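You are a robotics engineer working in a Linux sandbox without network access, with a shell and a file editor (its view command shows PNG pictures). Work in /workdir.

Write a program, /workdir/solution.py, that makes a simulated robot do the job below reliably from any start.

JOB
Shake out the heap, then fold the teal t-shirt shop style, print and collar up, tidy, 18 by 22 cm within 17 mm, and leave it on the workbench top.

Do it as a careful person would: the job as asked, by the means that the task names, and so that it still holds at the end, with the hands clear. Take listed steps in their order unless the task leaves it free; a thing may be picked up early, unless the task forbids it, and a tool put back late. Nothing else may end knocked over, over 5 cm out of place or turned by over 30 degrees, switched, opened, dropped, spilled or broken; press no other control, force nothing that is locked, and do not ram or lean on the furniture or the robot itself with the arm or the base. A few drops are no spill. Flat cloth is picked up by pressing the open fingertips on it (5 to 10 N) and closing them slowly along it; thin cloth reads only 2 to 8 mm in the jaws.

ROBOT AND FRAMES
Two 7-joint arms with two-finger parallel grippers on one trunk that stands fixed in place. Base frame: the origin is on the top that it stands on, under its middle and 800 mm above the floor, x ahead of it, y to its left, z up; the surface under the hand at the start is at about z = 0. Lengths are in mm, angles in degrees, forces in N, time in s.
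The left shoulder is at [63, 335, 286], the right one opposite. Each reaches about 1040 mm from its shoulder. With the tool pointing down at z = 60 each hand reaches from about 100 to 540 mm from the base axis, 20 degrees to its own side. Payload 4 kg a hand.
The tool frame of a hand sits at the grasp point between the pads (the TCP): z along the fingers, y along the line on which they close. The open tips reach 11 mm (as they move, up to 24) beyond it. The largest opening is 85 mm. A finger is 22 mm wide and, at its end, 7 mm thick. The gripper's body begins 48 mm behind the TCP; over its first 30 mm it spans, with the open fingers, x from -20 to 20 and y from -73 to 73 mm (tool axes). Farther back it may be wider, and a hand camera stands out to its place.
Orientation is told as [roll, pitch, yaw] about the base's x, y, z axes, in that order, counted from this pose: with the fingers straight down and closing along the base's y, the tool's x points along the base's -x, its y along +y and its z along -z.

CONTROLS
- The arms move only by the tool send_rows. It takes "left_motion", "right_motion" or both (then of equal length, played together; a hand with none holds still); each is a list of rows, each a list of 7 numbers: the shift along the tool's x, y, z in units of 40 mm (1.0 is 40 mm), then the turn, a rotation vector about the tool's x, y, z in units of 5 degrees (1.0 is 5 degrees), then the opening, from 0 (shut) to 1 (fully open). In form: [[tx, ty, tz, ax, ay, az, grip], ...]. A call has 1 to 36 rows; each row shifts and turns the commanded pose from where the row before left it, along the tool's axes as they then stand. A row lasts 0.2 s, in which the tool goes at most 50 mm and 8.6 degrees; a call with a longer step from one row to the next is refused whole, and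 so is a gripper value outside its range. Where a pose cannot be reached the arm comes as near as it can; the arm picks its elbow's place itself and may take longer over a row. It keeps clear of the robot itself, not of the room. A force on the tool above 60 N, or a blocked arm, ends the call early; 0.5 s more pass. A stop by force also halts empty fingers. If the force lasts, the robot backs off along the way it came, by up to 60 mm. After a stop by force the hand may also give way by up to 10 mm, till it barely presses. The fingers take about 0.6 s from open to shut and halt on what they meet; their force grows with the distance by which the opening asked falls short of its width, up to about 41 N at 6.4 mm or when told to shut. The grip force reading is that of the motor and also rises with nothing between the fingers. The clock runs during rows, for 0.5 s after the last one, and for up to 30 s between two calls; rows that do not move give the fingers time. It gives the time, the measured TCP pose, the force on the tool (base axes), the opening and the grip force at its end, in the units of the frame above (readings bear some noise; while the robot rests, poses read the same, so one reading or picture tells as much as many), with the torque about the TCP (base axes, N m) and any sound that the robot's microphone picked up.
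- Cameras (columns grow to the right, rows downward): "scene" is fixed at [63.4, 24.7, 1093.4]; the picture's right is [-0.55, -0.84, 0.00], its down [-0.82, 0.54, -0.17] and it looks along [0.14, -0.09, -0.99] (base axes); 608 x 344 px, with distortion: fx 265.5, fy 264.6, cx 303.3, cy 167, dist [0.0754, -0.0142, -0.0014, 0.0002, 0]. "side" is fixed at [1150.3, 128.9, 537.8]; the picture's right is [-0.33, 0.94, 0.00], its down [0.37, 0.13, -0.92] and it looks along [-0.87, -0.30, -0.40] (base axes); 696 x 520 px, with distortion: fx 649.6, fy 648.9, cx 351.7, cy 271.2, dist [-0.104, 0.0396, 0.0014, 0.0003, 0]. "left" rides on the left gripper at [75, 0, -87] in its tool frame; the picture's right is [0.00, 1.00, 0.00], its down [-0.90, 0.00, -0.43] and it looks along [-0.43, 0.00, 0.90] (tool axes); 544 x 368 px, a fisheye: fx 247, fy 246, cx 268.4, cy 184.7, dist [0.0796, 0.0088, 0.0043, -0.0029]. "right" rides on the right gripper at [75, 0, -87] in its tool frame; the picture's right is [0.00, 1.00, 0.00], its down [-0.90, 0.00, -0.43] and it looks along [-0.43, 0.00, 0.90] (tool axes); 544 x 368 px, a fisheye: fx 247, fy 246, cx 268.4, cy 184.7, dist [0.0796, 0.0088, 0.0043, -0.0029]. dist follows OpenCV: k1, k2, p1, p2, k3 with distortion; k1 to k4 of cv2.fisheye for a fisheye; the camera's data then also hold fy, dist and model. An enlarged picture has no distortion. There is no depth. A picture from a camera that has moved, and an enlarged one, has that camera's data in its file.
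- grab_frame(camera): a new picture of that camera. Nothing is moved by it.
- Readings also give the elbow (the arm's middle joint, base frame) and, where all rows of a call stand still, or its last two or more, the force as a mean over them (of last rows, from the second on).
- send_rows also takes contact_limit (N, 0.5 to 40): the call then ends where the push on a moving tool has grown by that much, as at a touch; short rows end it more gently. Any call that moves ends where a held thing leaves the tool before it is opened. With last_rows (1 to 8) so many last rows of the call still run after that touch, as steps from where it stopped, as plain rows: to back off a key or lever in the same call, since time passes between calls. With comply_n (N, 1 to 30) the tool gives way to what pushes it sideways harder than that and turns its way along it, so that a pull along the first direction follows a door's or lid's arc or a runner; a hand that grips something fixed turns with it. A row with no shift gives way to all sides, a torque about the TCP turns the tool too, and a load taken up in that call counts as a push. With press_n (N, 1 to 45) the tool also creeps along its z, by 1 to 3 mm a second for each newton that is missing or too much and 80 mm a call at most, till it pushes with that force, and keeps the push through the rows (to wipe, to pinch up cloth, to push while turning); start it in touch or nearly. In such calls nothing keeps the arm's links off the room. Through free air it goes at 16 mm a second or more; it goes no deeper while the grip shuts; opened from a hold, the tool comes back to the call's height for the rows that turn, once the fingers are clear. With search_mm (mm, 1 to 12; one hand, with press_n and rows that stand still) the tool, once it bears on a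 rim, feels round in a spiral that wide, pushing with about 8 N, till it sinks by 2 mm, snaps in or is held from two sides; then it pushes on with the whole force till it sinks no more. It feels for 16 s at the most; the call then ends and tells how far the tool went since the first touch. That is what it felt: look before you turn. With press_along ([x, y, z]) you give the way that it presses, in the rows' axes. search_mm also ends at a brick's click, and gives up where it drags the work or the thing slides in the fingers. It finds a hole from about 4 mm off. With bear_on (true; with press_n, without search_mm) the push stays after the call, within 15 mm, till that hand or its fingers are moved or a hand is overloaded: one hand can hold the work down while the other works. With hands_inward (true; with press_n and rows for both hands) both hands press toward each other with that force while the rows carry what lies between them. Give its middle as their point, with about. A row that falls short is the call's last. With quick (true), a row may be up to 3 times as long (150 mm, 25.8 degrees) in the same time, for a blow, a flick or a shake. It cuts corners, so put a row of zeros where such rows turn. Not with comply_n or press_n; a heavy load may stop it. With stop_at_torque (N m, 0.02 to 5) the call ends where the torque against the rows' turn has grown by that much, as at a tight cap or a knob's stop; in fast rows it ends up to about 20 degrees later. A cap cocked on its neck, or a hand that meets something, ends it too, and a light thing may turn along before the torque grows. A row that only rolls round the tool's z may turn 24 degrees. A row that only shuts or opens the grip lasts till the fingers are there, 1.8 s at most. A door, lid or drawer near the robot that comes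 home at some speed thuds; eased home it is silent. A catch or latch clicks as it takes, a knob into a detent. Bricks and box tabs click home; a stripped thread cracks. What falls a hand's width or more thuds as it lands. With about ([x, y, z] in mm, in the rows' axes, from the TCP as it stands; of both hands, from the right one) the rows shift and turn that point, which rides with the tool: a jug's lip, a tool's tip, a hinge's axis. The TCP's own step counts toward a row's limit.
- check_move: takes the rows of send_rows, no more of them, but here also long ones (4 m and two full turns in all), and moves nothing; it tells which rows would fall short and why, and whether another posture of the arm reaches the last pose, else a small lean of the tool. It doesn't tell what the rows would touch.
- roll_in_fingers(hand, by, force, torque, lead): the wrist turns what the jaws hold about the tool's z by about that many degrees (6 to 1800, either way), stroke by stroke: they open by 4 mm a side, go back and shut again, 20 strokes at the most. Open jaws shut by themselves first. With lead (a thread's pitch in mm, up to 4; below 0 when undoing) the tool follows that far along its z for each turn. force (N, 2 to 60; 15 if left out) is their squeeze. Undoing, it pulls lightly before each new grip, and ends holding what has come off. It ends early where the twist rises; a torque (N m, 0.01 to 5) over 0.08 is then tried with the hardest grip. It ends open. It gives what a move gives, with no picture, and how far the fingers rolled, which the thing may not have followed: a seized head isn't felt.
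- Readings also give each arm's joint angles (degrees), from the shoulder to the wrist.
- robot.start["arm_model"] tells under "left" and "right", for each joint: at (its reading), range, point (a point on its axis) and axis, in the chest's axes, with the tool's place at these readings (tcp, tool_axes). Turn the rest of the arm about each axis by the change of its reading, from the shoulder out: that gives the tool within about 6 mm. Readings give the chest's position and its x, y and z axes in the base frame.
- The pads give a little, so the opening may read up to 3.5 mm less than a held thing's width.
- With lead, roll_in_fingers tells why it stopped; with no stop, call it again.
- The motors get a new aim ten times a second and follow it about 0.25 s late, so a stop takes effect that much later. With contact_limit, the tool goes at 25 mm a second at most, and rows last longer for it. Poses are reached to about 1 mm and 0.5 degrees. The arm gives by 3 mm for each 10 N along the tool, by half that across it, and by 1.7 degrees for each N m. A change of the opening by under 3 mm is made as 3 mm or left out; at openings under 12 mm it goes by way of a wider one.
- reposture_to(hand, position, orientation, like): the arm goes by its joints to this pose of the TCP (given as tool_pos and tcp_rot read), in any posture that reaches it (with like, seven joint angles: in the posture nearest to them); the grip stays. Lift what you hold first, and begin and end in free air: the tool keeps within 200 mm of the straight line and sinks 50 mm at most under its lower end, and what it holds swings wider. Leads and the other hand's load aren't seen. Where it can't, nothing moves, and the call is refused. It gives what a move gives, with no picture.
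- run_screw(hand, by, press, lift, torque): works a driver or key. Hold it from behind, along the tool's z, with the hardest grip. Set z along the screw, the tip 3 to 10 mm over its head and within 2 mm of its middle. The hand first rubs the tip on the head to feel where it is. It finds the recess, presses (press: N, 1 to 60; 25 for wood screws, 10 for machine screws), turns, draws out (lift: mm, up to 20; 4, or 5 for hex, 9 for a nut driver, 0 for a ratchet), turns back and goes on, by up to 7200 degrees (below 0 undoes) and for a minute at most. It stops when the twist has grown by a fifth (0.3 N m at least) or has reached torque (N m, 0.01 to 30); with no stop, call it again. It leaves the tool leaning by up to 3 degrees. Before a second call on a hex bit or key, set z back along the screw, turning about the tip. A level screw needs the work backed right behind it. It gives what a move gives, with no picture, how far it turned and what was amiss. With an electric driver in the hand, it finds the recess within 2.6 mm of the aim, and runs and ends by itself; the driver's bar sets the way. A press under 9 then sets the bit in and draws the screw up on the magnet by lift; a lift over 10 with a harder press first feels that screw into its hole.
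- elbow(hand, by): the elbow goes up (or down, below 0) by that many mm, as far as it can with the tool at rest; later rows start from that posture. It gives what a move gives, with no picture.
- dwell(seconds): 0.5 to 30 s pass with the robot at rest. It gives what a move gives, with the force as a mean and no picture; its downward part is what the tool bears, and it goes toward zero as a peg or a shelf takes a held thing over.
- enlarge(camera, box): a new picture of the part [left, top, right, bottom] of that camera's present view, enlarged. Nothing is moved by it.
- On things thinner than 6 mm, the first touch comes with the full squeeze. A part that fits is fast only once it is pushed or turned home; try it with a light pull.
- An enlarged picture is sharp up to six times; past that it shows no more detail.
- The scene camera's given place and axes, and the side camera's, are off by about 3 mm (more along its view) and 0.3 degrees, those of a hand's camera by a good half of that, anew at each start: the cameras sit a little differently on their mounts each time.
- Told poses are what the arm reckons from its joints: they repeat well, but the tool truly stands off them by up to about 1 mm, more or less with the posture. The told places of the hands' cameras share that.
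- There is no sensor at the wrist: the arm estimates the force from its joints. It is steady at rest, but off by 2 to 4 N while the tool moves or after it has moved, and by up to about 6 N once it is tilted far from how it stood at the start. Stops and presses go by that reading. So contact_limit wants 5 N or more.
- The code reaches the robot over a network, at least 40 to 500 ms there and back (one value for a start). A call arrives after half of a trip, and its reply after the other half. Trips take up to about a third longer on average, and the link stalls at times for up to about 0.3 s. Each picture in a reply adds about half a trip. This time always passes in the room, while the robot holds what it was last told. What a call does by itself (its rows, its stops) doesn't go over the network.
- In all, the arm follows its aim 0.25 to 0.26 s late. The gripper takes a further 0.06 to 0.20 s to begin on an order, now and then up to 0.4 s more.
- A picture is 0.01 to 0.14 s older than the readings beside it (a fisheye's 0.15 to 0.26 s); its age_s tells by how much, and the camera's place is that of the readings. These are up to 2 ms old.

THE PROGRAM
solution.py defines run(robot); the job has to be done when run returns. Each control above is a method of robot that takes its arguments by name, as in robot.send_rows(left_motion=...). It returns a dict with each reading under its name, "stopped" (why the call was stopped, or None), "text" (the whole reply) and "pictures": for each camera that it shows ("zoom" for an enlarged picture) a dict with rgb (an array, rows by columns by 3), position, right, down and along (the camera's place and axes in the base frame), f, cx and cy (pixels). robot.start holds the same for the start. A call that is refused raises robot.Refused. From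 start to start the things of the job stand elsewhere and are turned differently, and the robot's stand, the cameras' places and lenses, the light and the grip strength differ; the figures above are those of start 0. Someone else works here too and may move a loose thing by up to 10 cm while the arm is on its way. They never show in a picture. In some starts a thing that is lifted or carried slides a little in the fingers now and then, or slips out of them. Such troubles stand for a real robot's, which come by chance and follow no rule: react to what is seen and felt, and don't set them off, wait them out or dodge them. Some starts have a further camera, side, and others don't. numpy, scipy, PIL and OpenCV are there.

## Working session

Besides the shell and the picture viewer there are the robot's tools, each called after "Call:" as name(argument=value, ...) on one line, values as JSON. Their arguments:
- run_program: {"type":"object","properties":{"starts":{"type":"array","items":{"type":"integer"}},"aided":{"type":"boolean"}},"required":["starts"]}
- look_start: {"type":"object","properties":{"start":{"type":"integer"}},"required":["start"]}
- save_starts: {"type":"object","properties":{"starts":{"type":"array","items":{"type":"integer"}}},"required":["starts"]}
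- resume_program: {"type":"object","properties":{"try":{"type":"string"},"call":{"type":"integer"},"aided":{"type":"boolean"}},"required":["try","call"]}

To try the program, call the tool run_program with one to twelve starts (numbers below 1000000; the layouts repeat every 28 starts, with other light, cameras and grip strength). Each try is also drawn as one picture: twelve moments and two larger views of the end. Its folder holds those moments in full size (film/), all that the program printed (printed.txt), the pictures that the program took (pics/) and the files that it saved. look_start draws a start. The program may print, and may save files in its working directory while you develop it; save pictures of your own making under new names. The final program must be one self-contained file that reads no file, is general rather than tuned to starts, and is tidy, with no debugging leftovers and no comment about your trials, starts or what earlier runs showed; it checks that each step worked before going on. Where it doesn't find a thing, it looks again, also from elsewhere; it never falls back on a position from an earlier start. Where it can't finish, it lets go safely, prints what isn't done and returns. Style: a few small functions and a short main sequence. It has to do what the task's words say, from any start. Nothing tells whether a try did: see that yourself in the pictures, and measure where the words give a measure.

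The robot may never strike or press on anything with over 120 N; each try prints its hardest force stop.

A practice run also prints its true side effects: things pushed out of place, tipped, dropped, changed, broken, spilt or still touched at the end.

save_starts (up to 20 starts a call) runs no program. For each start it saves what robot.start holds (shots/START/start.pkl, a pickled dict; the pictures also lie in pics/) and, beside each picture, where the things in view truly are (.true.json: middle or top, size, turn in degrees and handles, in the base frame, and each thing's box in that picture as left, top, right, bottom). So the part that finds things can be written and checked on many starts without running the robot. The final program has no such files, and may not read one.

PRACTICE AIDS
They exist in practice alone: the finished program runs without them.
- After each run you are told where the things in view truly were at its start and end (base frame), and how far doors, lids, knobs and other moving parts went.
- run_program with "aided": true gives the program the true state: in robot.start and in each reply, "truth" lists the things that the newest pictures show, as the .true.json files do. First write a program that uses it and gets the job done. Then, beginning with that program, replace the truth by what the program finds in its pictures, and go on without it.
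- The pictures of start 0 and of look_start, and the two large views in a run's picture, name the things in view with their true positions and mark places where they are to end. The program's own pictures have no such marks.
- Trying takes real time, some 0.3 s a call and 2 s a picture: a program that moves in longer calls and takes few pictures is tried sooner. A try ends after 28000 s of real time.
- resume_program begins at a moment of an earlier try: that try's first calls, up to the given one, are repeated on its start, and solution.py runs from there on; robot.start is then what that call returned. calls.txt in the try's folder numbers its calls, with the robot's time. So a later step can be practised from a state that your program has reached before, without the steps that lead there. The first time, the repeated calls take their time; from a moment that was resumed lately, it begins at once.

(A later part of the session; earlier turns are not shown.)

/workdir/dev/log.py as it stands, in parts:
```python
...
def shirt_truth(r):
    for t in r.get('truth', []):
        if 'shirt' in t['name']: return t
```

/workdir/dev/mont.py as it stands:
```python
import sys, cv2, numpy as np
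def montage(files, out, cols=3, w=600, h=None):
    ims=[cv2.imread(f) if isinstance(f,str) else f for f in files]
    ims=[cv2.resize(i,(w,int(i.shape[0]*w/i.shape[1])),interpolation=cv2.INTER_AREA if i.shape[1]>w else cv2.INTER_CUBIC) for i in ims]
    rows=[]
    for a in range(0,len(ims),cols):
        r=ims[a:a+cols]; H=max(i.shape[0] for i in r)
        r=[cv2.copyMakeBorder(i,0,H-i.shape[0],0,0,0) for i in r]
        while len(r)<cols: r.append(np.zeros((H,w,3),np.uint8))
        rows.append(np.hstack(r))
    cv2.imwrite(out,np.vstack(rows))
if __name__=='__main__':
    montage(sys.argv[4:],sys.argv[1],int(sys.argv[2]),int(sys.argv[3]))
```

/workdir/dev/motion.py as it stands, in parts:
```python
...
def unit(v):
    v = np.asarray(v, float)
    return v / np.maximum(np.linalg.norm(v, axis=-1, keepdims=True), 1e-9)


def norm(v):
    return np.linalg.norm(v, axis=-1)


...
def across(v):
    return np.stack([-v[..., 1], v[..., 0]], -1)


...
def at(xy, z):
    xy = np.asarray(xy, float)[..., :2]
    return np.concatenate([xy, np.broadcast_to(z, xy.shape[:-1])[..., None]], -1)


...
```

```bash
cd /workdir; ls runs; cat runs/005_start3/log.txt | cut -c1-260
```

```text
003_start0
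004_start0
004_start12
004_start3
004_start5
005_start0
005_start12
005_start13
005_start19
005_start3
005_start5
#1 send_rows t=4.5 real=4 left_motion=19
     l p=[249.1, 50.4, 17.1] r=[-0.3, -0.2, 130.1] F=[0.6, -0.2, 1.5] w=85.2 g=0.0 q=[62, 36, 8, 127, -14, 18, 8]
#2 send_rows t=6.3 real=6 left_motion=7 contact_limit=6 STOP=stopped in row 5 (left hand): the force on the tool changed by as much as was asked; the commanded pose now lies on the row's line, as far along as the tool got
     l p=[250.0, 49.9, 10.7] r=[0.0, -0.1, 130.1] F=[1.6, 1.4, 1.6] w=85.2 g=0.0 q=[60, 37, 7, 127, -14, 16, 8]
     stopped in row 5 (left hand): the force on the tool changed by as much as was asked; the commanded pose now lies on the row's line, as far along as the tool got
#3 send_rows t=7.4 real=7 left_motion=2
     l p=[249.4, 50.3, 20.9] r=[0.0, 0.3, 130.0] F=[1.0, -2.1, 1.9] w=70.4 g=0.0 q=[61, 35, 7, 128, -13, 18, 8]
#4 send_rows t=9.0 real=8 left_motion=8 contact_limit=6 STOP=stopped in row 4 (left hand): the force on the tool changed by as much as was asked; the commanded pose now lies on the row's line, as far along as the tool got
     l p=[249.6, 49.9, 16.3] r=[0.0, 0.2, 130.0] F=[0.4, 0.8, 2.8] w=70.4 g=0.0 q=[61, 36, 7, 128, -14, 17, 8]
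     stopped in row 4 (left hand): the force on the tool changed by as much as was asked; the commanded pose now lies on the row's line, as far along as the tool got
#5 send_rows t=10.7 real=10 left_motion=2
     l p=[250.2, 49.5, 24.0] r=[0.0, -0.3, 130.1] F=[-1.2, -0.2, 1.4] w=55.2 g=0.1 q=[61, 35, 8, 127, -13, 20, 7]
#6 send_rows t=12.3 real=12 left_motion=9 contact_limit=6 STOP=stopped in row 4 (left hand): the force on the tool changed by as much as was asked; the commanded pose now lies on the row's line, as far along as the tool got
     l p=[250.3, 49.9, 19.9] r=[0.0, -0.3, 130.1] F=[-0.2, 0.4, 1.9] w=55.2 g=0.0 q=[61, 35, 7, 127, -13, 19, 7]
     stopped in row 4 (left hand): the force on the tool changed by as much as was asked; the commanded pose now lies on the row's line, as far along as the tool got
#7 send_rows t=13.4 real=13 left_motion=2
     l p=[249.8, 50.2, 26.6] r=[0.0, 0.1, 130.1] F=[-0.4, 1.2, 0.4] w=40.0 g=0.0 q=[61, 34, 7, 127, -13, 19, 7]
#8 send_rows t=14.8 real=15 left_motion=10 contact_limit=6 STOP=stopped in row 3 (left hand): the force on the tool changed by as much as was asked; the commanded pose now lies on the row's line, as far along as the tool got
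     l p=[250.3, 49.5, 22.4] r=[0.0, 0.1, 130.1] F=[-0.9, 0.9, 2.3] w=40.4 g=0.3 q=[61, 35, 7, 127, -13, 18, 7]
     stopped in row 3 (left hand): the force on the tool changed by as much as was asked; the commanded pose now lies on the row's line, as far along as the tool got
#9 send_rows t=16.2 real=16 left_motion=2
     l p=[249.6, 50.3, 28.3] r=[0.0, 0.2, 129.5] F=[-0.7, -1.1, 1.4] w=25.2 g=0.1 q=[61, 34, 7, 127, -12, 19, 7]
#10 send_rows t=17.7 real=17 left_motion=10 contact_limit=6 STOP=stopped in row 4 (left hand): the force on the tool changed by as much as was asked; the commanded pose now lies on the row's line, as far along as the tool got
     l p=[249.7, 50.3, 23.6] r=[0.0, 0.1, 129.6] F=[-0.4, -0.2, 1.6] w=25.2 g=0.0 q=[61, 35, 7, 127, -12, 18, 7]
     stopped in row 4 (left hand): the force on the tool changed by as much as was asked; the commanded pose now lies on the row's line, as far along as the tool got
#11 send_rows t=19.3 real=20 left_motion=2
     l p=[250.2, 50.9, 30.1] r=[0.0, -0.1, 130.2] F=[-0.9, 1.3, 1.2] w=0.0 g=15.2 q=[61, 34, 7, 127, -12, 20, 6]
#12 send_rows t=21.0 real=22 left_motion=11 contact_limit=6 STOP=stopped in row 5 (left hand): the force on the tool changed by as much as was asked; the commanded pose now lies on the row's line, as far along as the tool got
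     l p=[249.6, 50.3, 23.7] r=[0.0, -0.1, 130.2] F=[0.3, 2.5, 1.0] w=0.0 g=15.1 q=[61, 35, 7, 127, -12, 19, 6]
     stopped in row 5 (left hand): the force on the tool changed by as much as was asked; the commanded pose now lies on the row's line, as far along as the tool got
#13 send_rows t=26.4 real=31 left_motion=23 right_motion=23
     l p=[430.6, 250.1, 273.6] r=[0.2, -0.1, 160.0] F=[0.6, -0.7, 0.2] w=0.0 g=15.5 q=[32, 12, 24, 100, -6, 69, 14]
     r p=[479.6, -299.7, 242.5] r=[0.1, 0.0, 170.4] F=[-1.1, -0.1, 0.4] w=85.2 g=0.1 q=[21, 19, 23, 97, -8, 66, -5]
#14 send_rows t=29.5 real=40 right_motion=12
     r p=[649.2, -368.9, 38.8] r=[0.1, -0.1, -122.9] F=[-2.0, -0.2, 1.7] w=44.0 g=0.1 q=[-1, 54, 6, 73, -6, 53, 65]
#15 send_rows t=31.1 real=57 right_motion=6 contact_limit=6 STOP=stopped in row 4 (right hand): the force on the tool changed by as much as was asked; the commanded pose now lies on the row's line, as far along as the tool got
     r p=[650.1, -368.5, 31.5] r=[0.0, 0.0, -122.9] F=[-1.2, -1.6, 4.0] w=44.4 g=0.6 q=[-1, 54, 6, 73, -6, 53, 65]
     stopped in row 4 (right hand): the force on the tool changed by as much as was asked; the commanded pose now lies on the row's line, as far along as the tool got
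#16 send_rows t=34.1 real=82 right_motion=6
     r p=[649.2, -368.6, 34.0] r=[0.1, 0.0, -122.8] F=[-1.4, -0.3, 1.8] w=3.6 g=19.5 q=[-1, 54, 6, 74, -6, 53, 65]
#17 send_rows t=38.0 real=112 right_motion=16
     r p=[434.7, -315.5, 622.7] r=[18.3, 12.8, -120.6] F=[-0.6, -0.1, -1.4] w=3.6 g=19.2 q=[3, 2, 2, 47, -1, 108, 56]
#18 send_rows t=41.1 real=132 right_motion=6 quick=True
     r p=[435.1, -315.9, 621.7] r=[18.5, 12.9, -120.6] F=[-0.7, 0.4, -1.1] w=3.6 g=19.5 q=[3, 2, 1, 48, -1, 107, 56]
#19 send_rows t=46.2 real=166 right_motion=21
     r p=[168.1, -37.9, 39.2] r=[0.0, 0.0, -122.8] F=[-0.9, -0.7, 0.7] w=3.6 g=19.7 q=[64, 31, -7, 131, 12, 18, -25]
#20 send_rows t=51.3 real=183 right_motion=21
     r p=[349.6, -620.6, 274.6] r=[-0.2, 0.0, -122.9] F=[1.0, 1.1, -0.9] w=40.4 g=0.1 q=[-9, 20, 49, 95, -15, 73, 119]
#21 enlarge t=None real=184 camera=scene box=[np.float64(63.39678735343108), np.float64(73.5534329281301), np.float64(436.8283454515919), np.float64(322.50780499357063)]
     own=[[352, -214, 41], [426, -283, 2], [386, -327, 1], [219, -84, 26]] neck=[206.0, -217.0, 2.0] open=0.42 top=50.0
#22 send_rows t=56.4 real=196 left_motion=20 right_motion=20
     l p=[225.2, -94.3, 37.6] r=[0.3, 0.0, 34.2] F=[1.2, -0.3, 1.9] w=44.8 g=0.2 q=[62, 42, -10, 104, 11, 36, 67]
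     r p=[377.8, -314.2, 38.1] r=[0.2, -0.2, -145.3] F=[-1.0, 1.8, 2.5] w=43.6 g=0.0 q=[24, 33, 28, 131, -39, 24, 71]
#23 send_rows t=58.1 real=211 left_motion=6 contact_limit=6 STOP=stopped in row 5 (left hand): the force on the tool changed by as much as was asked; the commanded pose now lies on the row's line, as far along as the tool got
     l p=[225.5, -94.9, 27.7] r=[-0.2, 0.1, 34.7] F=[-0.3, -0.5, 3.0] w=44.0 g=0.3 q=[62, 43, -10, 104, 12, 34, 66]
     stopped in row 5 (left hand): the force on the tool changed by as much as was asked; the commanded pose now lies on the row's line, as far along as the tool got
#24 send_rows t=59.9 real=229 right_motion=6 contact_limit=6 STOP=stopped in row 5 (right hand): the force on the tool changed by as much as was asked; the commanded pose now lies on the row's line, as far along as the tool got
     r p=[378.2, -314.7, 24.0] r=[0.1, 0.0, -145.4] F=[-1.2, 0.0, 2.2] w=43.6 g=0.1 q=[21, 35, 24, 131, -41, 21, 74]
     stopped in row 5 (right hand): the force on the tool changed by as much as was asked; the commanded pose now lies on the row's line, as far along as the tool got
#25 send_rows t=63.1 real=263 left_motion=6 right_motion=6
     l p=[226.4, -95.2, 31.2] r=[-0.4, 0.4, 34.8] F=[1.3, -0.5, 3.1] w=5.2 g=13.2 q=[62, 42, -10, 104, 12, 34, 67]
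     r p=[377.4, -314.0, 27.1] r=[0.0, 0.0, -145.2] F=[-1.1, 0.2, 0.4] w=3.2 g=12.7 q=[21, 35, 25, 131, -41, 22, 73]
#26 send_rows t=66.1 real=292 left_motion=11 right_motion=11
     l p=[358.8, 42.3, 364.7] r=[0.0, 0.0, 45.2] F=[-1.0, -0.6, 0.7] w=4.8 g=11.8 q=[36, 14, -10, 79, 2, 86, 89]
     r p=[533.5, -130.9, 363.5] r=[0.0, -0.1, -135.2] F=[-0.7, -0.5, 0.6] w=3.2 g=12.8 q=[44, 31, 42, 60, -20, 96, 36]
#27 send_rows t=68.1 real=304 left_motion=21 right_motion=21 contact_limit=5 STOP=stopped in row 4 (right hand): the force on the tool changed by as much as was asked; the commanded pose now lies on the row's line, as far along as the tool got
     l p=[346.1, 54.9, 364.7] r=[-0.5, 0.0, 45.4] F=[2.6, -0.7, 1.0] w=4.8 g=12.5 q=[36, 12, -10, 83, 2, 85, 89]
     r p=[546.4, -142.8, 362.4] r=[-0.5, -0.1, -134.9] F=[-2.5, 2.1, 1.6] w=3.2 g=12.4 q=[40, 32, 41, 58, -21, 97, 38]
     stopped in row 4 (right hand): the force on the tool changed by as much as was asked; the commanded pose now lies on the row's line, as far along as the tool got
stretched 281.01543511155734
#28 grab_frame t=None real=308 camera=side
     own=[[357, 28, 67], [484, -67, 51], [547, -143, 337], [345, 60, 337]] neck=[374.0, -14.0, 254.0] open=0.15 top=361.0
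#29 send_rows t=69.6 real=317 left_motion=1 right_motion=1
     l p=[351.6, 50.2, 403.7] r=[0.4, -0.2, 45.3] F=[0.8, 1.6, -0.5] w=4.8 g=11.3 q=[36, 13, -10, 74, 3, 94, 88]
     r p=[539.5, -138.9, 404.6] r=[0.4, -0.2, -134.9] F=[-3.0, 1.3, 0.6] w=3.2 g=13.0 q=[40, 32, 40, 50, -20, 104, 36]
#30 send_rows t=71.2 real=329 left_motion=4 right_motion=4 quick=True
     l p=[351.6, 49.8, 404.2] r=[0.3, -0.2, 45.4] F=[0.5, -0.6, -0.8] w=4.4 g=12.0 q=[36, 13, -11, 74, 3, 94, 88]
     r p=[539.1, -138.9, 405.6] r=[0.7, 0.0, -135.0] F=[-2.1, -0.2, 1.4] w=3.2 g=12.6 q=[40, 32, 41, 50, -20, 103, 36]
#31 grab_frame t=None real=332 camera=side
     own=[[366, 29, 101], [479, -67, 83], [540, -139, 380], [351, 55, 377]] neck=[373.0, -10.0, 287.0] open=0.15 top=400.0
#32 send_rows t=76.2 real=370 left_motion=19 right_motion=19
     l p=[138.8, -161.1, 36.2] r=[0.1, 0.0, 45.1] F=[2.3, 2.5, 13.0] w=4.8 g=11.6 q=[75, 45, -9, 95, 10, 41, 46]
     r p=[329.2, -348.9, 32.4] r=[-3.9, -3.1, -134.8] F=[-2.1, 0.8, 0.2] w=3.2 g=12.7 q=[15, 33, 26, 135, -36, 24, 87]
#33 grab_frame t=None real=374 camera=side
     own=[[282, 31, 6], [443, -45, 9], [328, -348, 7], [138, -155, 11]] neck=[215.0, -161.0, 2.0] open=0.52 top=46.0
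#34 send_rows t=81.7 real=393 left_motion=18 right_motion=18
     l p=[429.2, 251.0, 269.6] r=[0.2, -0.1, 45.0] F=[-0.1, 0.9, 1.8] w=40.0 g=0.1 q=[16, 12, 4, 100, -1, 68, 124]
     r p=[350.4, -620.1, 273.9] r=[-0.3, -0.2, -135.0] F=[-0.7, 0.1, -0.5] w=40.0 g=0.0 q=[-8, 20, 52, 95, -16, 73, 108]
#35 enlarge t=None real=395 camera=scene box=[np.float64(63.39678735343108), np.float64(73.5534329281301), np.float64(436.8283454515919), np.float64(322.50780499357063)]
     own=[[277, 30, 6], [443, -46, 7], [331, -352, 11], [128, -141, 15]] neck=[219.0, -165.0, 2.0] open=0.53 top=48.0
#36 grab_frame t=None real=396 camera=side
     own=[[277, 30, 6], [443, -46, 7], [331, -352, 11], [128, -141, 15]] neck=[219.0, -165.0, 2.0] open=0.53 top=48.0
pair 3 1
#37 send_rows t=87.4 real=408 left_motion=17 right_motion=17
     l p=[143.6, -140.4, 39.1] r=[0.0, 0.0, 94.5] F=[1.3, 1.3, 2.0] w=43.2 g=0.1 q=[78, 43, -3, 99, 3, 38, 3]
     r p=[430.9, -53.6, 37.1] r=[0.0, -0.3, -61.1] F=[-0.7, -0.6, -0.2] w=43.2 g=0.1 q=[46, 42, 14, 103, -15, 37, 96]
#38 send_rows t=89.1 real=422 left_motion=6 contact_limit=6 STOP=stopped in row 5 (left hand): the force on the tool changed by as much as was asked; the commanded pose now lies on the row's line, as far along as the tool got
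     l p=[143.2, -141.0, 28.8] r=[-0.1, 0.0, 95.0] F=[0.5, -1.0, 3.8] w=43.2 g=0.3 q=[78, 44, -3, 100, 3, 37, 2]
     stopped in row 5 (left hand): the force on the tool changed by as much as was asked; the commanded pose now lies on the row's line, as far along as the tool got
#39 send_rows t=90.8 real=437 right_motion=6 contact_limit=6 STOP=stopped in row 5 (right hand): the force on the tool changed by as much as was asked; the commanded pose now lies on the row's line, as far along as the tool got
     r p=[430.6, -53.4, 24.0] r=[-0.1, -0.3, -61.1] F=[-2.3, 0.8, 2.7] w=43.2 g=0.5 q=[46, 43, 14, 103, -16, 35, 96]
     stopped in row 5 (right hand): the force on the tool changed by as much as was asked; the commanded pose now lies on the row's line, as far along as the tool got
#40 send_rows t=93.5 real=464 left_motion=6 right_motion=6
     l p=[143.5, -140.8, 32.2] r=[-0.2, 0.1, 95.1] F=[0.3, -0.6, 2.5] w=4.8 g=13.8 q=[78, 43, -2, 100, 3, 37, 2]
     r p=[430.7, -53.1, 26.6] r=[-0.1, -0.2, -61.1] F=[-1.5, 0.6, 2.2] w=3.6 g=13.7 q=[46, 43, 14, 103, -16, 36, 96]
#41 send_rows t=97.1 real=494 left_motion=14 right_motion=14
     l p=[375.5, 78.9, 463.8] r=[0.4, 0.4, 33.0] F=[-1.1, 0.8, 1.4] w=4.0 g=12.5 q=[33, 14, -7, 61, 2, 105, 107]
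     r p=[565.0, -119.7, 463.5] r=[5.4, 8.3, -122.9] F=[-1.0, 1.0, 0.3] w=3.6 g=13.5 q=[36, 29, 34, 42, -19, 102, 44]
#42 send_rows t=99.6 real=514 left_motion=20 right_motion=20 contact_limit=5 STOP=stopped in row 6 (right hand): the force on the tool changed by as much as was asked; the commanded pose now lies on the row's line, as far along as the tool got
     l p=[352.3, 100.8, 462.5] r=[0.1, 0.1, 33.0] F=[1.6, 0.2, 1.0] w=4.0 g=13.0 q=[32, 9, -7, 68, 1, 103, 108]
     r p=[587.0, -140.8, 463.5] r=[5.4, 8.4, -122.7] F=[-2.6, 1.2, 1.0] w=3.6 g=13.8 q=[31, 32, 33, 37, -21, 104, 46]
     stopped in row 6 (right hand): the force on the tool changed by as much as was asked; the commanded pose now lies on the row's line, as far along as the tool got
stretched 338.3091765550739
#43 grab_frame t=None real=517 camera=side
     own=[[504, 52, 280], [593, -138, 444], [450, -59, 192], [347, 99, 441]] neck=[331.0, 90.0, 260.0] open=0.26 top=460.0
#44 send_rows t=100.9 real=525 left_motion=1 right_motion=1
     l p=[355.6, 97.7, 504.1] r=[-4.5, -1.6, 33.2] F=[2.7, -0.7, -1.9] w=4.0 g=13.1 q=[32, 8, -8, 62, 1, 106, 108]
     r p=[580.0, -134.7, 502.6] r=[9.2, 11.8, -122.1] F=[-1.9, 1.7, 0.0] w=3.6 g=13.5 q=[33, 28, 33, 36, -19, 104, 44]
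#45 send_rows t=103.0 real=540 left_motion=4 right_motion=4 quick=True
     l p=[354.9, 97.3, 505.0] r=[-4.7, -1.6, 33.2] F=[-0.2, -0.3, 1.4] w=4.0 g=13.0 q=[31, 8, -8, 62, 1, 106, 108]
     r p=[579.3, -135.1, 503.6] r=[9.2, 11.9, -122.0] F=[-2.1, 1.0, -0.5] w=3.6 g=13.2 q=[32, 28, 31, 36, -18, 103, 44]
#46 grab_frame t=None real=543 camera=side
     own=[[494, 56, 307], [587, -132, 484], [444, -58, 223], [352, 94, 482]] neck=[332.0, 88.0, 301.0] open=0.25 top=501.0
#47 send_rows t=109.3 real=592 left_motion=22 right_motion=22
     l p=[74.5, -188.4, 32.2] r=[0.0, 0.0, 33.1] F=[0.2, 0.3, 2.9] w=4.0 g=13.3 q=[82, 48, -10, 90, 11, 43, 50]
     r p=[307.1, -415.4, 30.9] r=[-7.0, -1.6, -123.3] F=[-0.4, 2.1, 2.0] w=3.6 g=13.7 q=[-4, 33, 21, 134, -27, 24, 105]
#48 grab_frame t=None real=596 camera=side
     own=[[293, -142, 43], [307, -413, 10], [338, -139, 3], [70, -191, 10]] neck=[158.0, -65.0, 2.0] open=0.45 top=53.0
#49 send_rows t=115.2 real=616 left_motion=20 right_motion=20
     l p=[430.7, 250.5, 272.5] r=[-0.1, -0.1, 33.1] F=[-2.0, -1.4, 1.5] w=40.0 g=0.0 q=[15, 12, 3, 100, -1, 68, 136]
     r p=[351.8, -620.3, 273.1] r=[-0.2, 0.0, -123.1] F=[-1.4, 1.6, 0.4] w=40.4 g=0.0 q=[-14, 18, 42, 95, -13, 72, 115]
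#50 enlarge t=None real=617 camera=scene box=[np.float64(63.39678735343108), np.float64(73.5534329281301), np.float64(436.8283454515919), np.float64(322.50780499357063)]
     own=[[293, -139, 42], [308, -417, 9], [337, -139, 3], [60, -180, 13]] neck=[161.0, -61.0, 2.0] open=0.46 top=58.0
#51 grab_frame t=None real=619 camera=side
     own=[[293, -139, 42], [308, -417, 9], [337, -139, 3], [60, -180, 13]] neck=[161.0, -61.0, 2.0] open=0.46 top=58.0
```

```bash
cd /workdir; f=""; for s in 0 5 13 19; do f="$f $(ls runs/005_start$s/pics/0[0-9][0-9]_zoom.png | sort) $(ls runs/005_start$s/pics/0[0-9][0-9]_side.png | sort | sed -n '7p')"; done; python3 dev/mont.py v/a.png 4 480 $f; grep -h -E "stretched|pair" runs/005_start*/log.txt | tr '\n' ' '; for s in 0 5 12 13 19; do tail -4 runs/005_start$s/log.txt | head -1 | cut -c1-50; done
```

```text
stretched 468.64403802629585 pair 3 0 stretched 300.2242084784081 stretched 300.20773941711286 pair 3 1 stretched 387.71135858618936 stretched 482.9279655522952 pair 3 0 stretched 350.7438670640275 stretched 272.46999450889285 pair 3 0 stretched 226.7886547936132 stretched 281.01543511155734 pair 3 1 stretched 338.3091765550739 stretched 467.2438148209928 pair 3 0 stretched 324.07174848964905 #38 enlarge t=None real=655 camera=scene box=[np.f
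#38 enlarge t=None real=610 camera=scene box=[np.f
#38 enlarge t=None real=609 camera=scene box=[np.f
#38 enlarge t=None real=581 camera=scene box=[np.f
#38 enlarge t=None real=683 camera=scene box=[np.f
```

View /workdir/v/a.png

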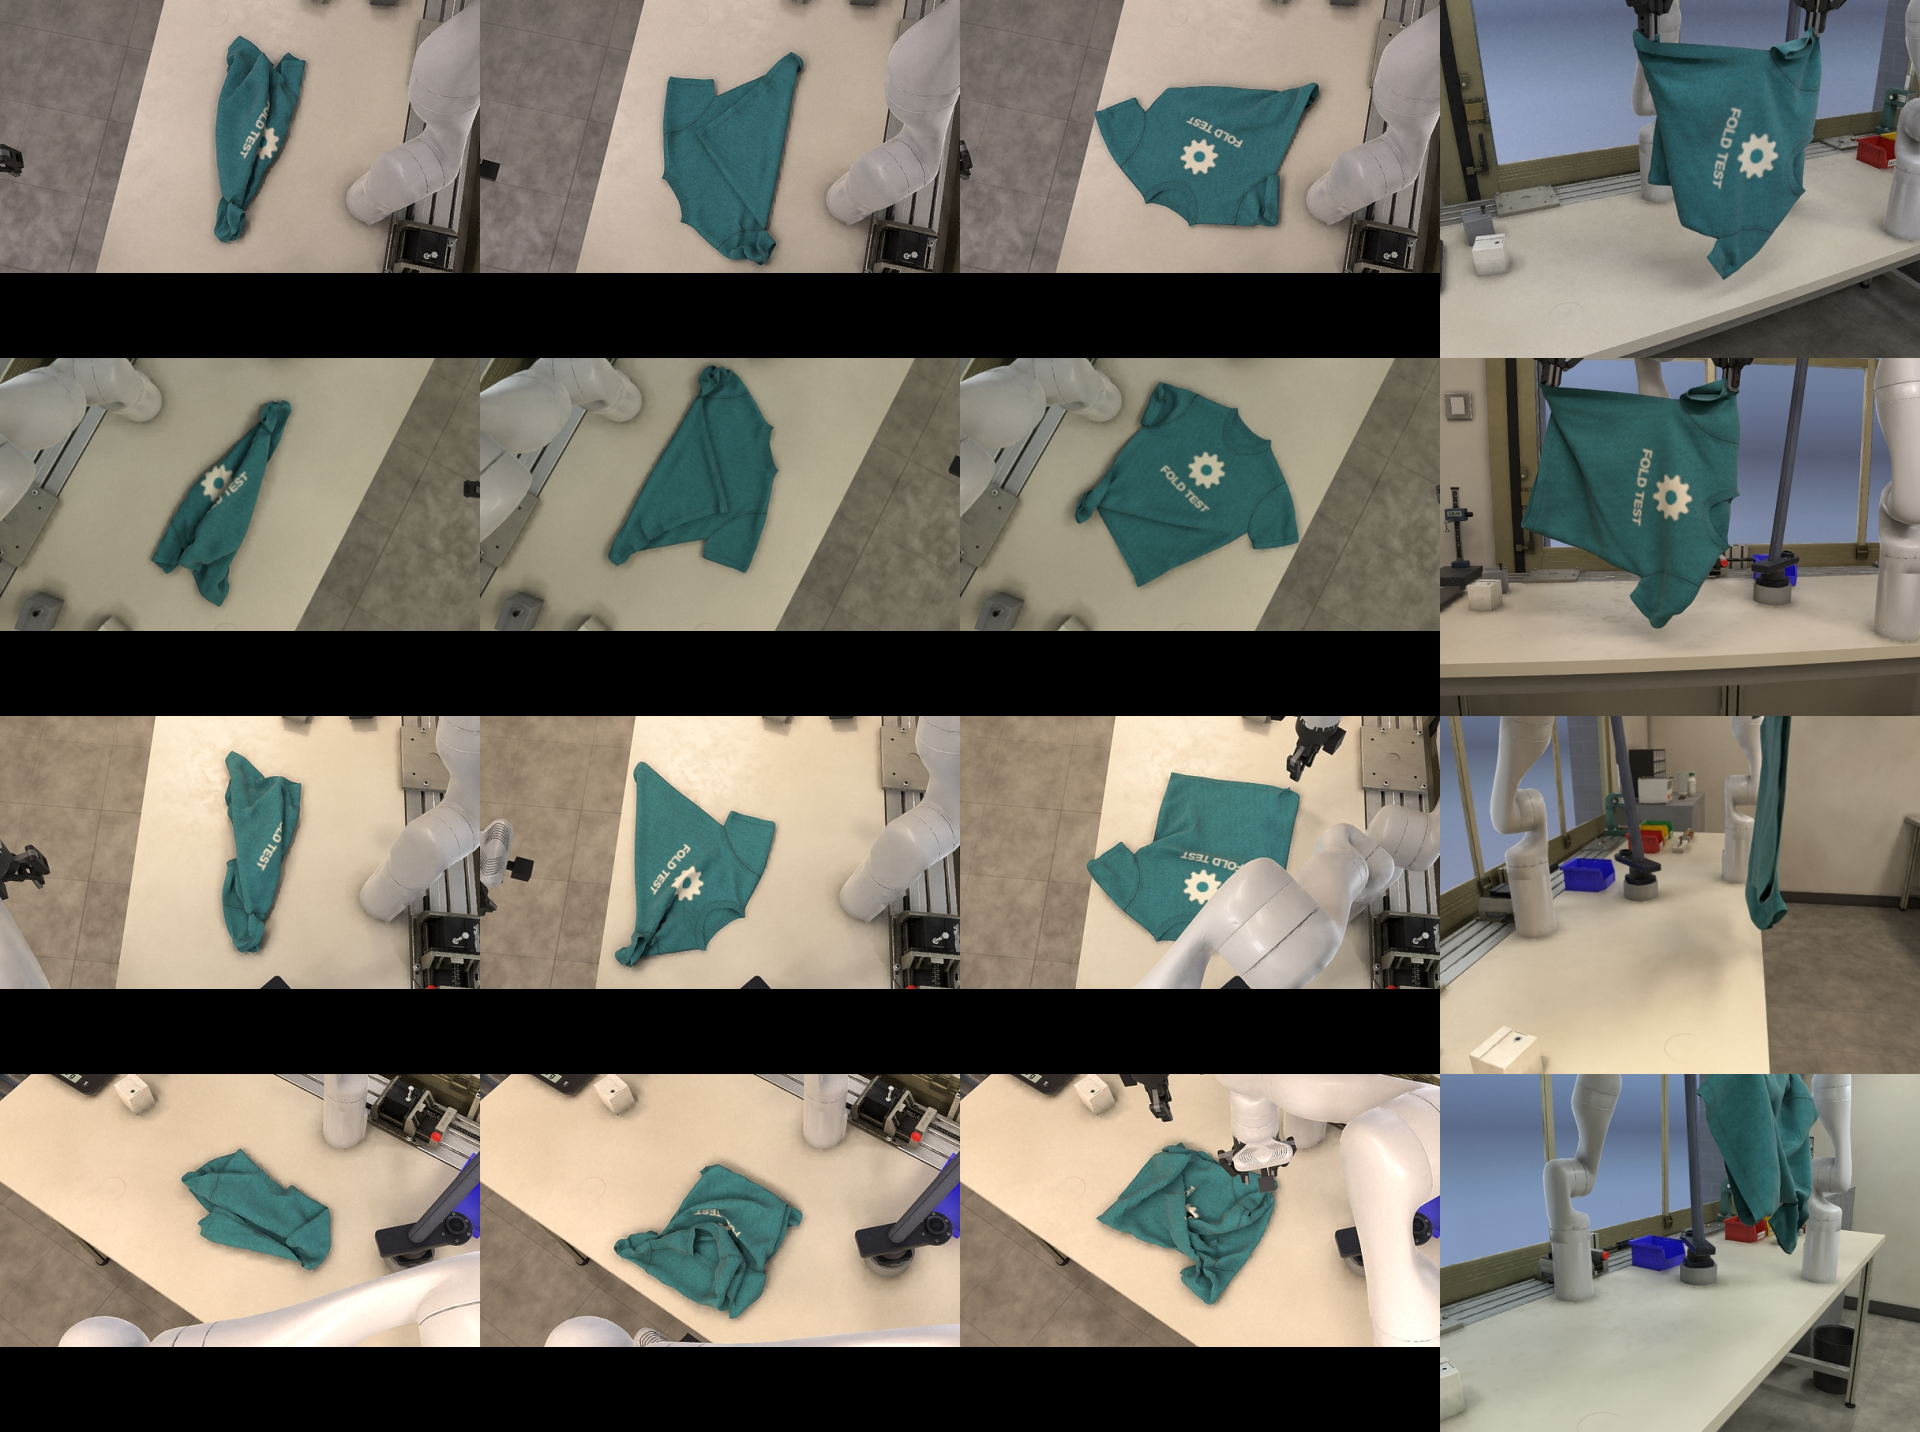

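```bash
cd /workdir
cat > dev/vision.py <<'E'


def project(picture, points):
    """Pixels of base-frame points in a picture; -1 for points that it cannot show."""
    local = (points - picture["position"]) @ np.array([picture["right"], picture["down"], picture["along"]]).T
    depth = np.maximum(local[..., 2], 1e-6)
    x, y = local[..., 0] / depth, local[..., 1] / depth
    r2 = x * x + y * y
    k = picture.get("dist")
    if picture.get("model") == "fisheye":
        angle = np.arctan(np.sqrt(r2))
        scale = angle * np.polyval([*k[3::-1], 1], angle ** 2) / np.sqrt(r2 + 1e-12)
        x, y = x * scale, y * scale
    elif k is not None:
        scale = np.polyval([k[4], k[1], k[0], 1], r2)
        x, y = (x * scale + 2 * k[2] * x * y + k[3] * (r2 + 2 * x * x),
                y * scale + k[2] * (r2 + 2 * y * y) + 2 * k[3] * x * y)
    pixels = np.stack([picture["cx"] + picture["f"] * x, picture["cy"] + picture.get("fy", picture["f"]) * y], -1)
    return np.where((r2 < 3.0)[..., None], pixels, -1)


class Grid:
    """A square of the bench plane as an image: columns along x, rows along y."""

    def __init__(self, middle, size, cell):
        self.origin, self.cell, self.count = np.asarray(middle[:2], float) - size / 2, cell, int(size / cell)
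        self.xy = self.place(np.stack(np.meshgrid(np.arange(self.count), np.arange(self.count)), -1))

    def place(self, cells):
        return self.origin + cells * self.cell

    def cells(self, xy):
        return (np.asarray(xy)[..., :2] - self.origin) / self.cell

    def read(self, image, xy):
        cells = np.clip(np.rint(self.cells(xy)).astype(int), 0, self.count - 1)
        return image[cells[..., 1], cells[..., 0]]

    def warp(self, picture, image, height=0.0):
        pixels = project(picture, at(self.xy, height)).astype(np.float32)
        return cv2.remap(image, pixels, None, cv2.INTER_LINEAR)
E
cat > dev/tools.py <<'E'
import pickle, sys, glob, json, os
sys.path.insert(0,'/workdir/dev')
from mont import montage
import numpy as np, cv2
np.set_printoptions(precision=1, suppress=True, linewidth=170)
def load(run):
    out=[]
    with open(f'/workdir/runs/{run}/log.pkl','rb') as f:
        while True:
            try: out.append(pickle.load(f))
            except EOFError: return out
def pics(run, kind=None):
    return [(i,c,p,r) for i,(n,k,r) in enumerate(load(run)) for c,p in r.get('pictures',{}).items() if kind in (None,c)]
E
cat > dev/t1.py <<'E'
from tools import *
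exec(open('dev/motion.py').read()+open('dev/vision.py').read()+open('dev/log.py').read())
ims=[]
for run,k in (('005_start5',2),('005_start13',2),('005_start0',2)):
    i,c,p,r=pics(run,'zoom')[k]
    t=shirt_truth(r); oc=np.array(t['own_corners'])[:,:2]; neck=np.array(t['neck'][:2])
    g=Grid(neck,1200,1.0); o=g.warp(p,p['rgb'],3)
    # gear centre
    f=o.astype(float); teal=((f[...,1]-f[...,0])/(f[...,1]+f[...,0]+5)>0.15).astype(np.uint8)
    n,lab,st,cen=cv2.connectedComponentsWithStats(1-teal)
    j=[q for q in np.argsort(-st[:,4]) if 1500<st[q,4]<6000 and q>0][0]
    gear=g.place(cen[j]); up=unit(neck-gear); print(run,st[j],norm(neck-gear))
    if run=='005_start13': up=unit(neck-oc[:2].mean(0))
    rt=-across(up)
    X,Y=np.meshgrid(np.arange(-300,300),np.arange(60,-460,-1))
    P=neck+X[...,None]*rt+Y[...,None]*up
    im=cv2.remap(p['rgb'],project(p,at(P,3)).astype(np.float32),None,cv2.INTER_CUBIC)[...,::-1].copy()
    for x in range(0,600,50): cv2.line(im,(x,0),(x,520),(0,0,200) if x==300 else (120,120,120),1)
    for y in range(10,520,50): cv2.line(im,(0,y),(600,y),(0,0,200) if y==60 else (120,120,120),1)
    print(((oc-neck)@np.array([rt,up]).T))
    ims.append(im)
montage(ims,'v/a.png',3,600)
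E
PYTHONPATH=dev python3 dev/t1.py
```

```text
Traceback (most recent call last):
  File "/workdir/dev/t1.py", line 1, in <module>
    from tools import *
  File "/workdir/dev/tools.py", line 3, in <module>
    from mont import montage
  File "/workdir/dev/mont.py", line 1, in <module>
    import sys, cv2, numpy as np
ModuleNotFoundError: No module named 'cv2'
```

View /workdir/v/a.png

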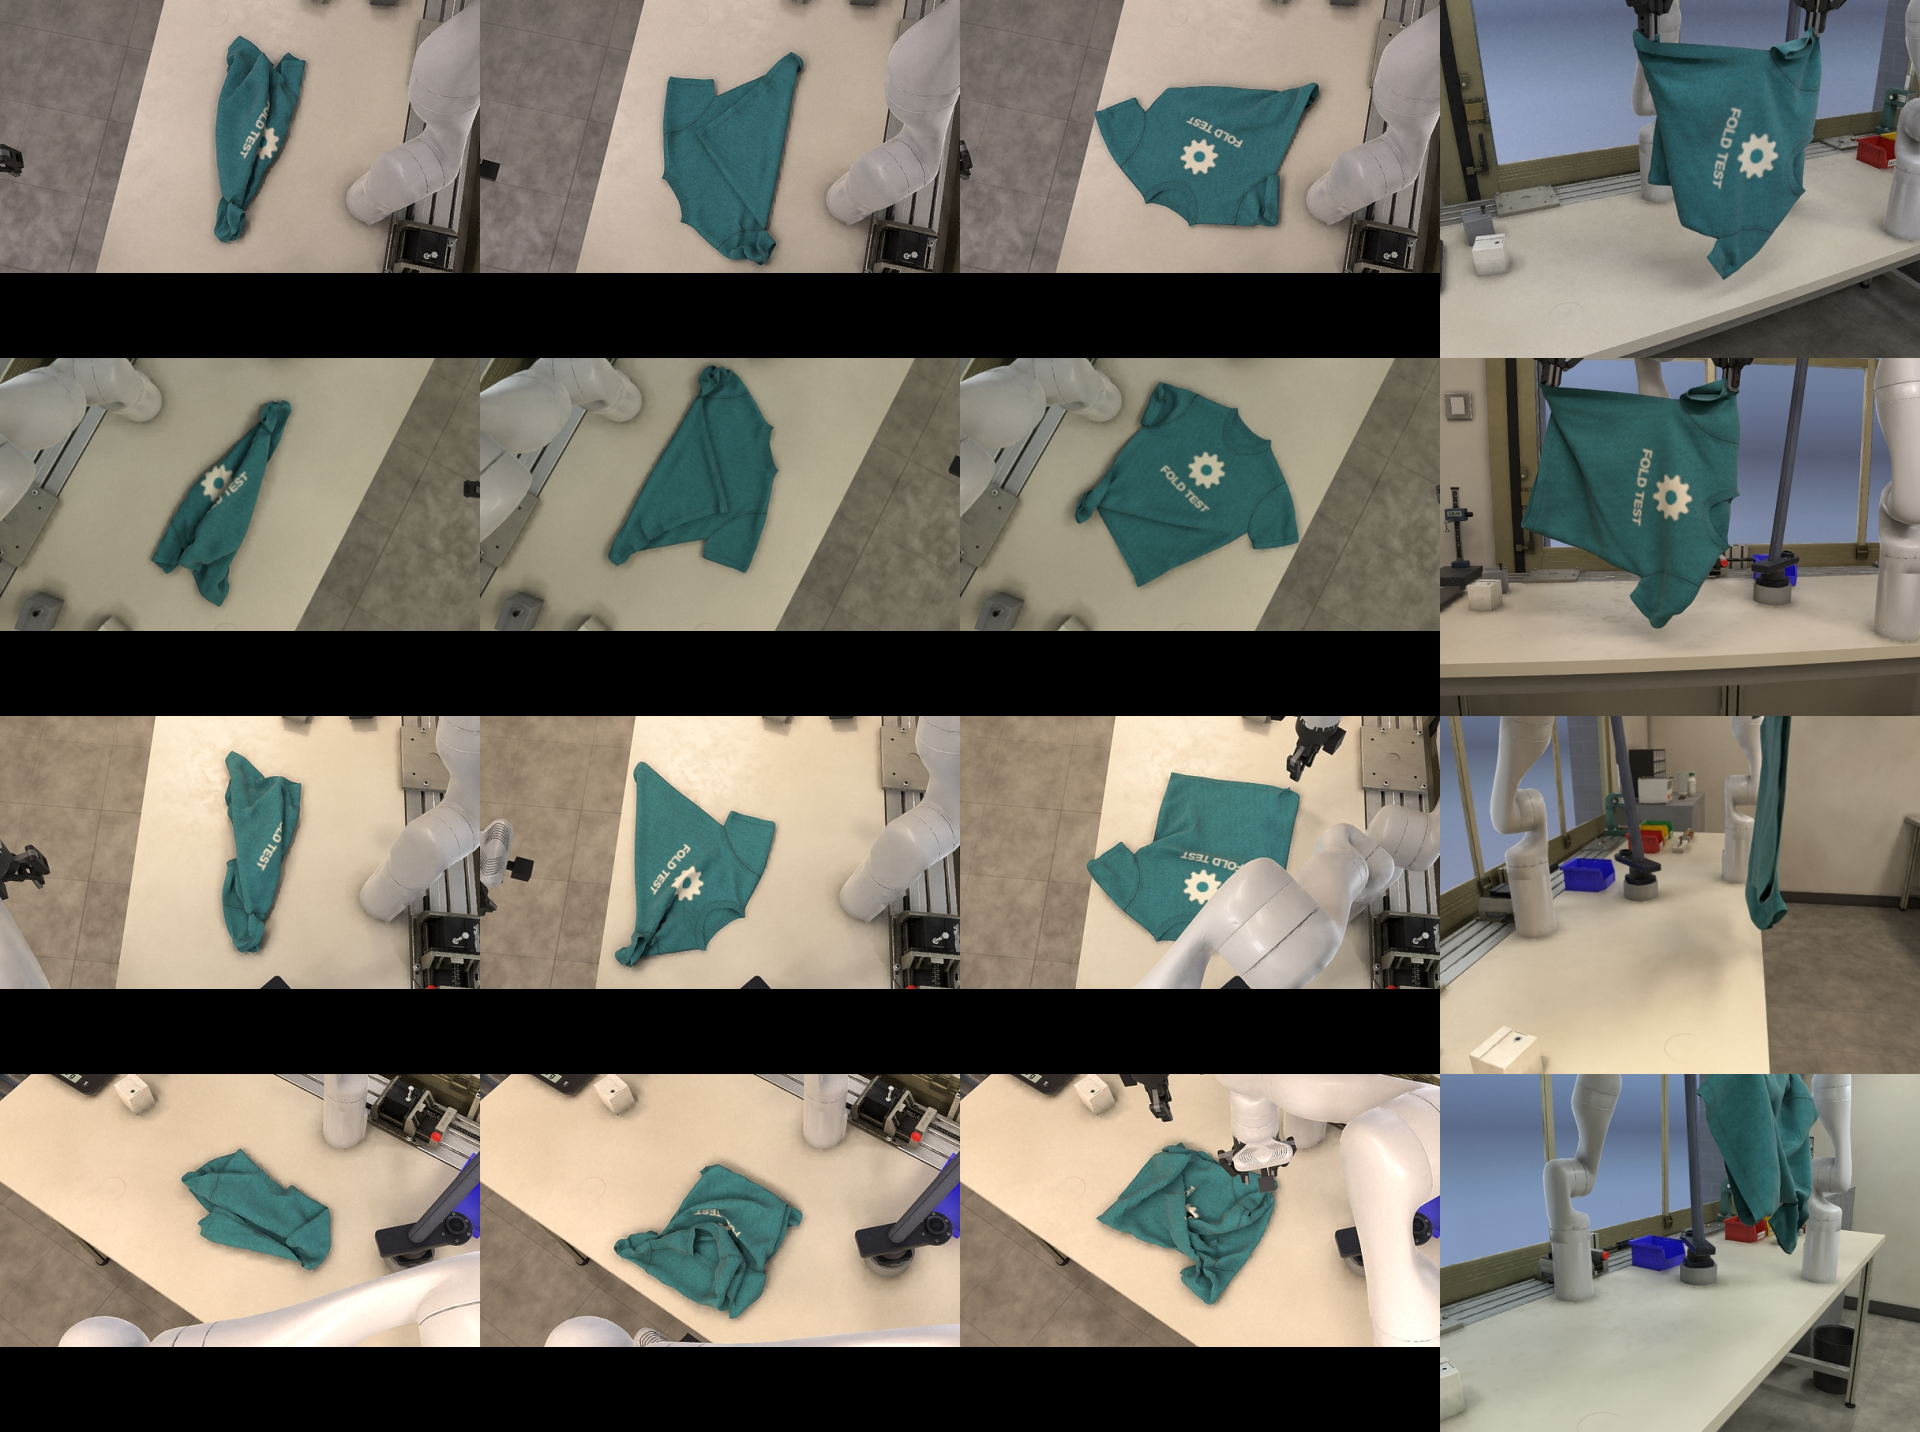

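```bash
cd /workdir; rm v/a.png; python3 dev/t1.py
```

```text
005_start5 [ 629  443   81   83 4063] 134.5559101910954
[[-127.  -393.4]
 [  46.8 -408.3]
 [ 235.  -103.7]
 [-192.9  -67.9]]Traceback (most recent call last):
  File "/workdir/dev/t1.py", line 11, in <module>
    j=[q for q in np.argsort(-st[:,4]) if 1500<st[q,4]<6000 and q>0][0]
      ~~~~~~~~~~~~~~~~~~~~~~~~~~~~~~~~~~~~~~~~~~~~~~~~~~~~~~~~~~~~~~^^^
IndexError: list index out of range
```

View /workdir/v/a.png

```text
The path /workdir/v/a.png does not exist. Please provide a valid path.
```

```bash
cd /workdir; sed -i 's/and q>0\]\[0\]/and q>0]+[0]; j=j[0]/' dev/t1.py; python3 dev/t1.py
```

```text
005_start5 [ 629  443   81   83 4063] 134.5559101910954
[[-127.  -393.4]
 [  46.8 -408.3]
 [ 235.  -103.7]
 [-192.9  -67.9]]
005_start13 [  354   168   569   482 92086] 232.09316029344697
[[-140.9 -411.5]
 [ 140.9 -374.4]
 [ 237.5  -89.5]
 [-216.5  -74.1]]
005_start0 [ 626  447   79   83 4010] 129.58152156807867
[[-174.6 -379.8]
 [  -2.5 -283.5]
 [ 238.6 -107.1]
 [-193.7  -69.7]]
```

View /workdir/v/a.png

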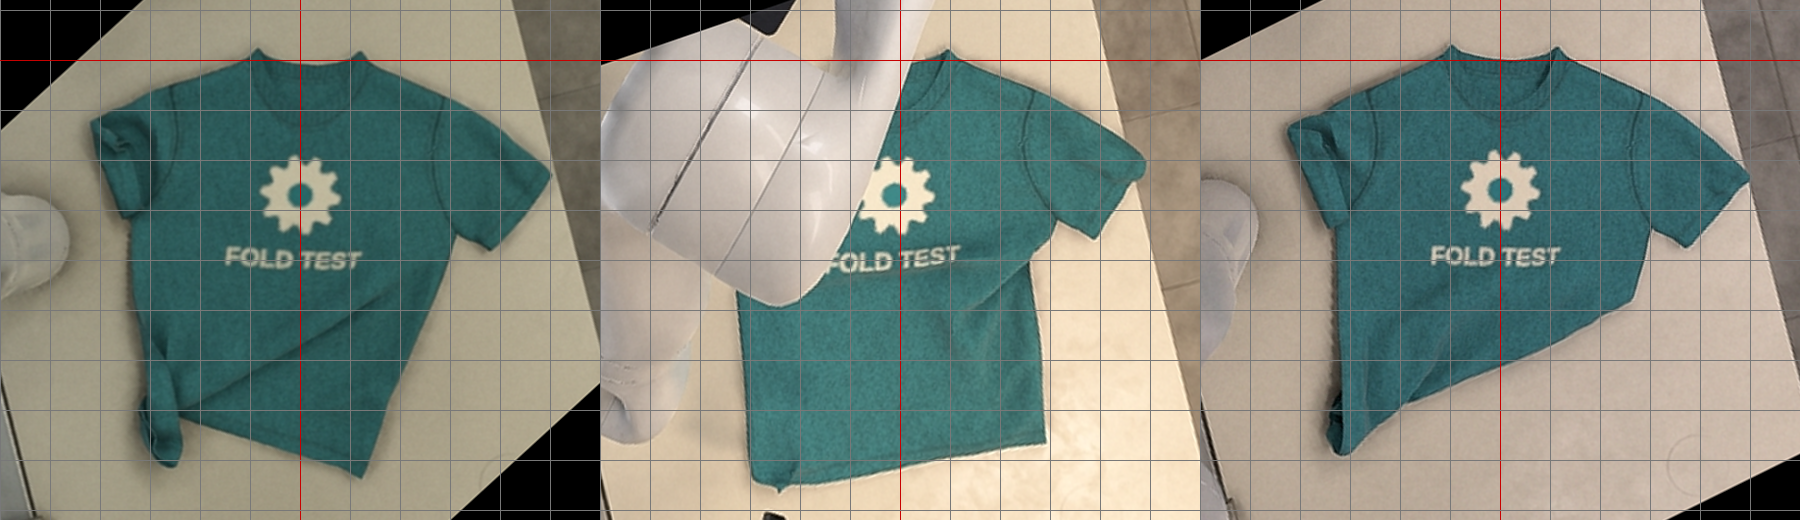

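```bash
cd /workdir
for s in 13 19; do grep -A3 -E "^#(35|37) " runs/005_start$s/log.txt | cut -c1-420; done
```

```text
#35 send_rows t=91.5 real=564 left_motion=22 right_motion=22
     l p=[71.8, -180.7, 28.7] r=[-0.2, -0.4, 89.9] F=[1.3, 0.7, 0.9] w=2.9 g=21.4 q=[92, 47, 6, 92, -6, 42, 7]
     r p=[310.7, -422.1, 30.7] r=[-2.6, -4.2, -168.0] F=[-0.3, 0.8, -1.3] w=3.2 g=15.6 q=[-44, 36, -33, 134, 45, 26, -15]
#36 grab_frame t=None real=567 camera=side
--
#37 send_rows t=93.3 real=579 left_motion=20 right_motion=20
     l p=[72.0, -180.4, 80.1] r=[-0.1, -0.2, 89.9] F=[-1.2, 0.6, 0.2] w=40.1 g=0.0 q=[92, 42, 6, 91, -5, 48, 6]
     r p=[310.7, -422.4, 113.2] r=[-2.2, -4.1, -168.0] F=[0.1, -0.4, -0.3] w=40.1 g=0.1 q=[-58, 25, -48, 129, 28, 42, 1]
     left hand out of reach, approached as far as the arm can: row 5 (row 5: the arm would meet the other arm; short by 30.0 mm and 0.0 degrees)
#35 send_rows t=102.6 real=662 left_motion=22 right_motion=22
     l p=[178.0, -163.6, 77.5] r=[0.0, 0.2, -89.6] F=[2.1, 1.7, 0.6] w=4.0 g=23.4 q=[80, 41, 7, 92, -6, 48, -162]
     r p=[346.9, -290.1, 94.2] r=[-0.6, 0.2, -3.5] F=[-1.1, -0.3, -2.2] w=6.7 g=4.1 q=[-173, -20, -175, 132, -2, 28, 176]
     right hand out of reach, approached as far as the arm can: row 19 (row 19: joint 3, 7 at its end (1 is at the shoulder); short by 34.0 mm and 4.0 degrees) | hardest press of base, trunk or arm so far: 62 N | stops so far: 1
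--
#37 send_rows t=105.7 real=682 left_motion=18 right_motion=18
     l p=[198.9, -128.5, 204.1] r=[-0.1, -0.1, -89.7] F=[-0.3, -0.2, -0.3] w=40.0 g=0.1 q=[78, 28, 8, 89, -5, 63, -159]
     r p=[348.2, -308.9, 217.7] r=[-1.1, 2.0, -4.0] F=[0.9, -1.9, -0.7] w=40.0 g=0.1 q=[-176, -6, -176, 119, 1, 58, 176]
     right hand out of reach, approached as far as the arm can: row 7 (row 7: joint 1, 3, 7 at its end (1 is at the shoulder); short by 9.0 mm and 1.0 degrees) | hardest press of base, trunk or arm so far: 62 N | stops so far: 1
```

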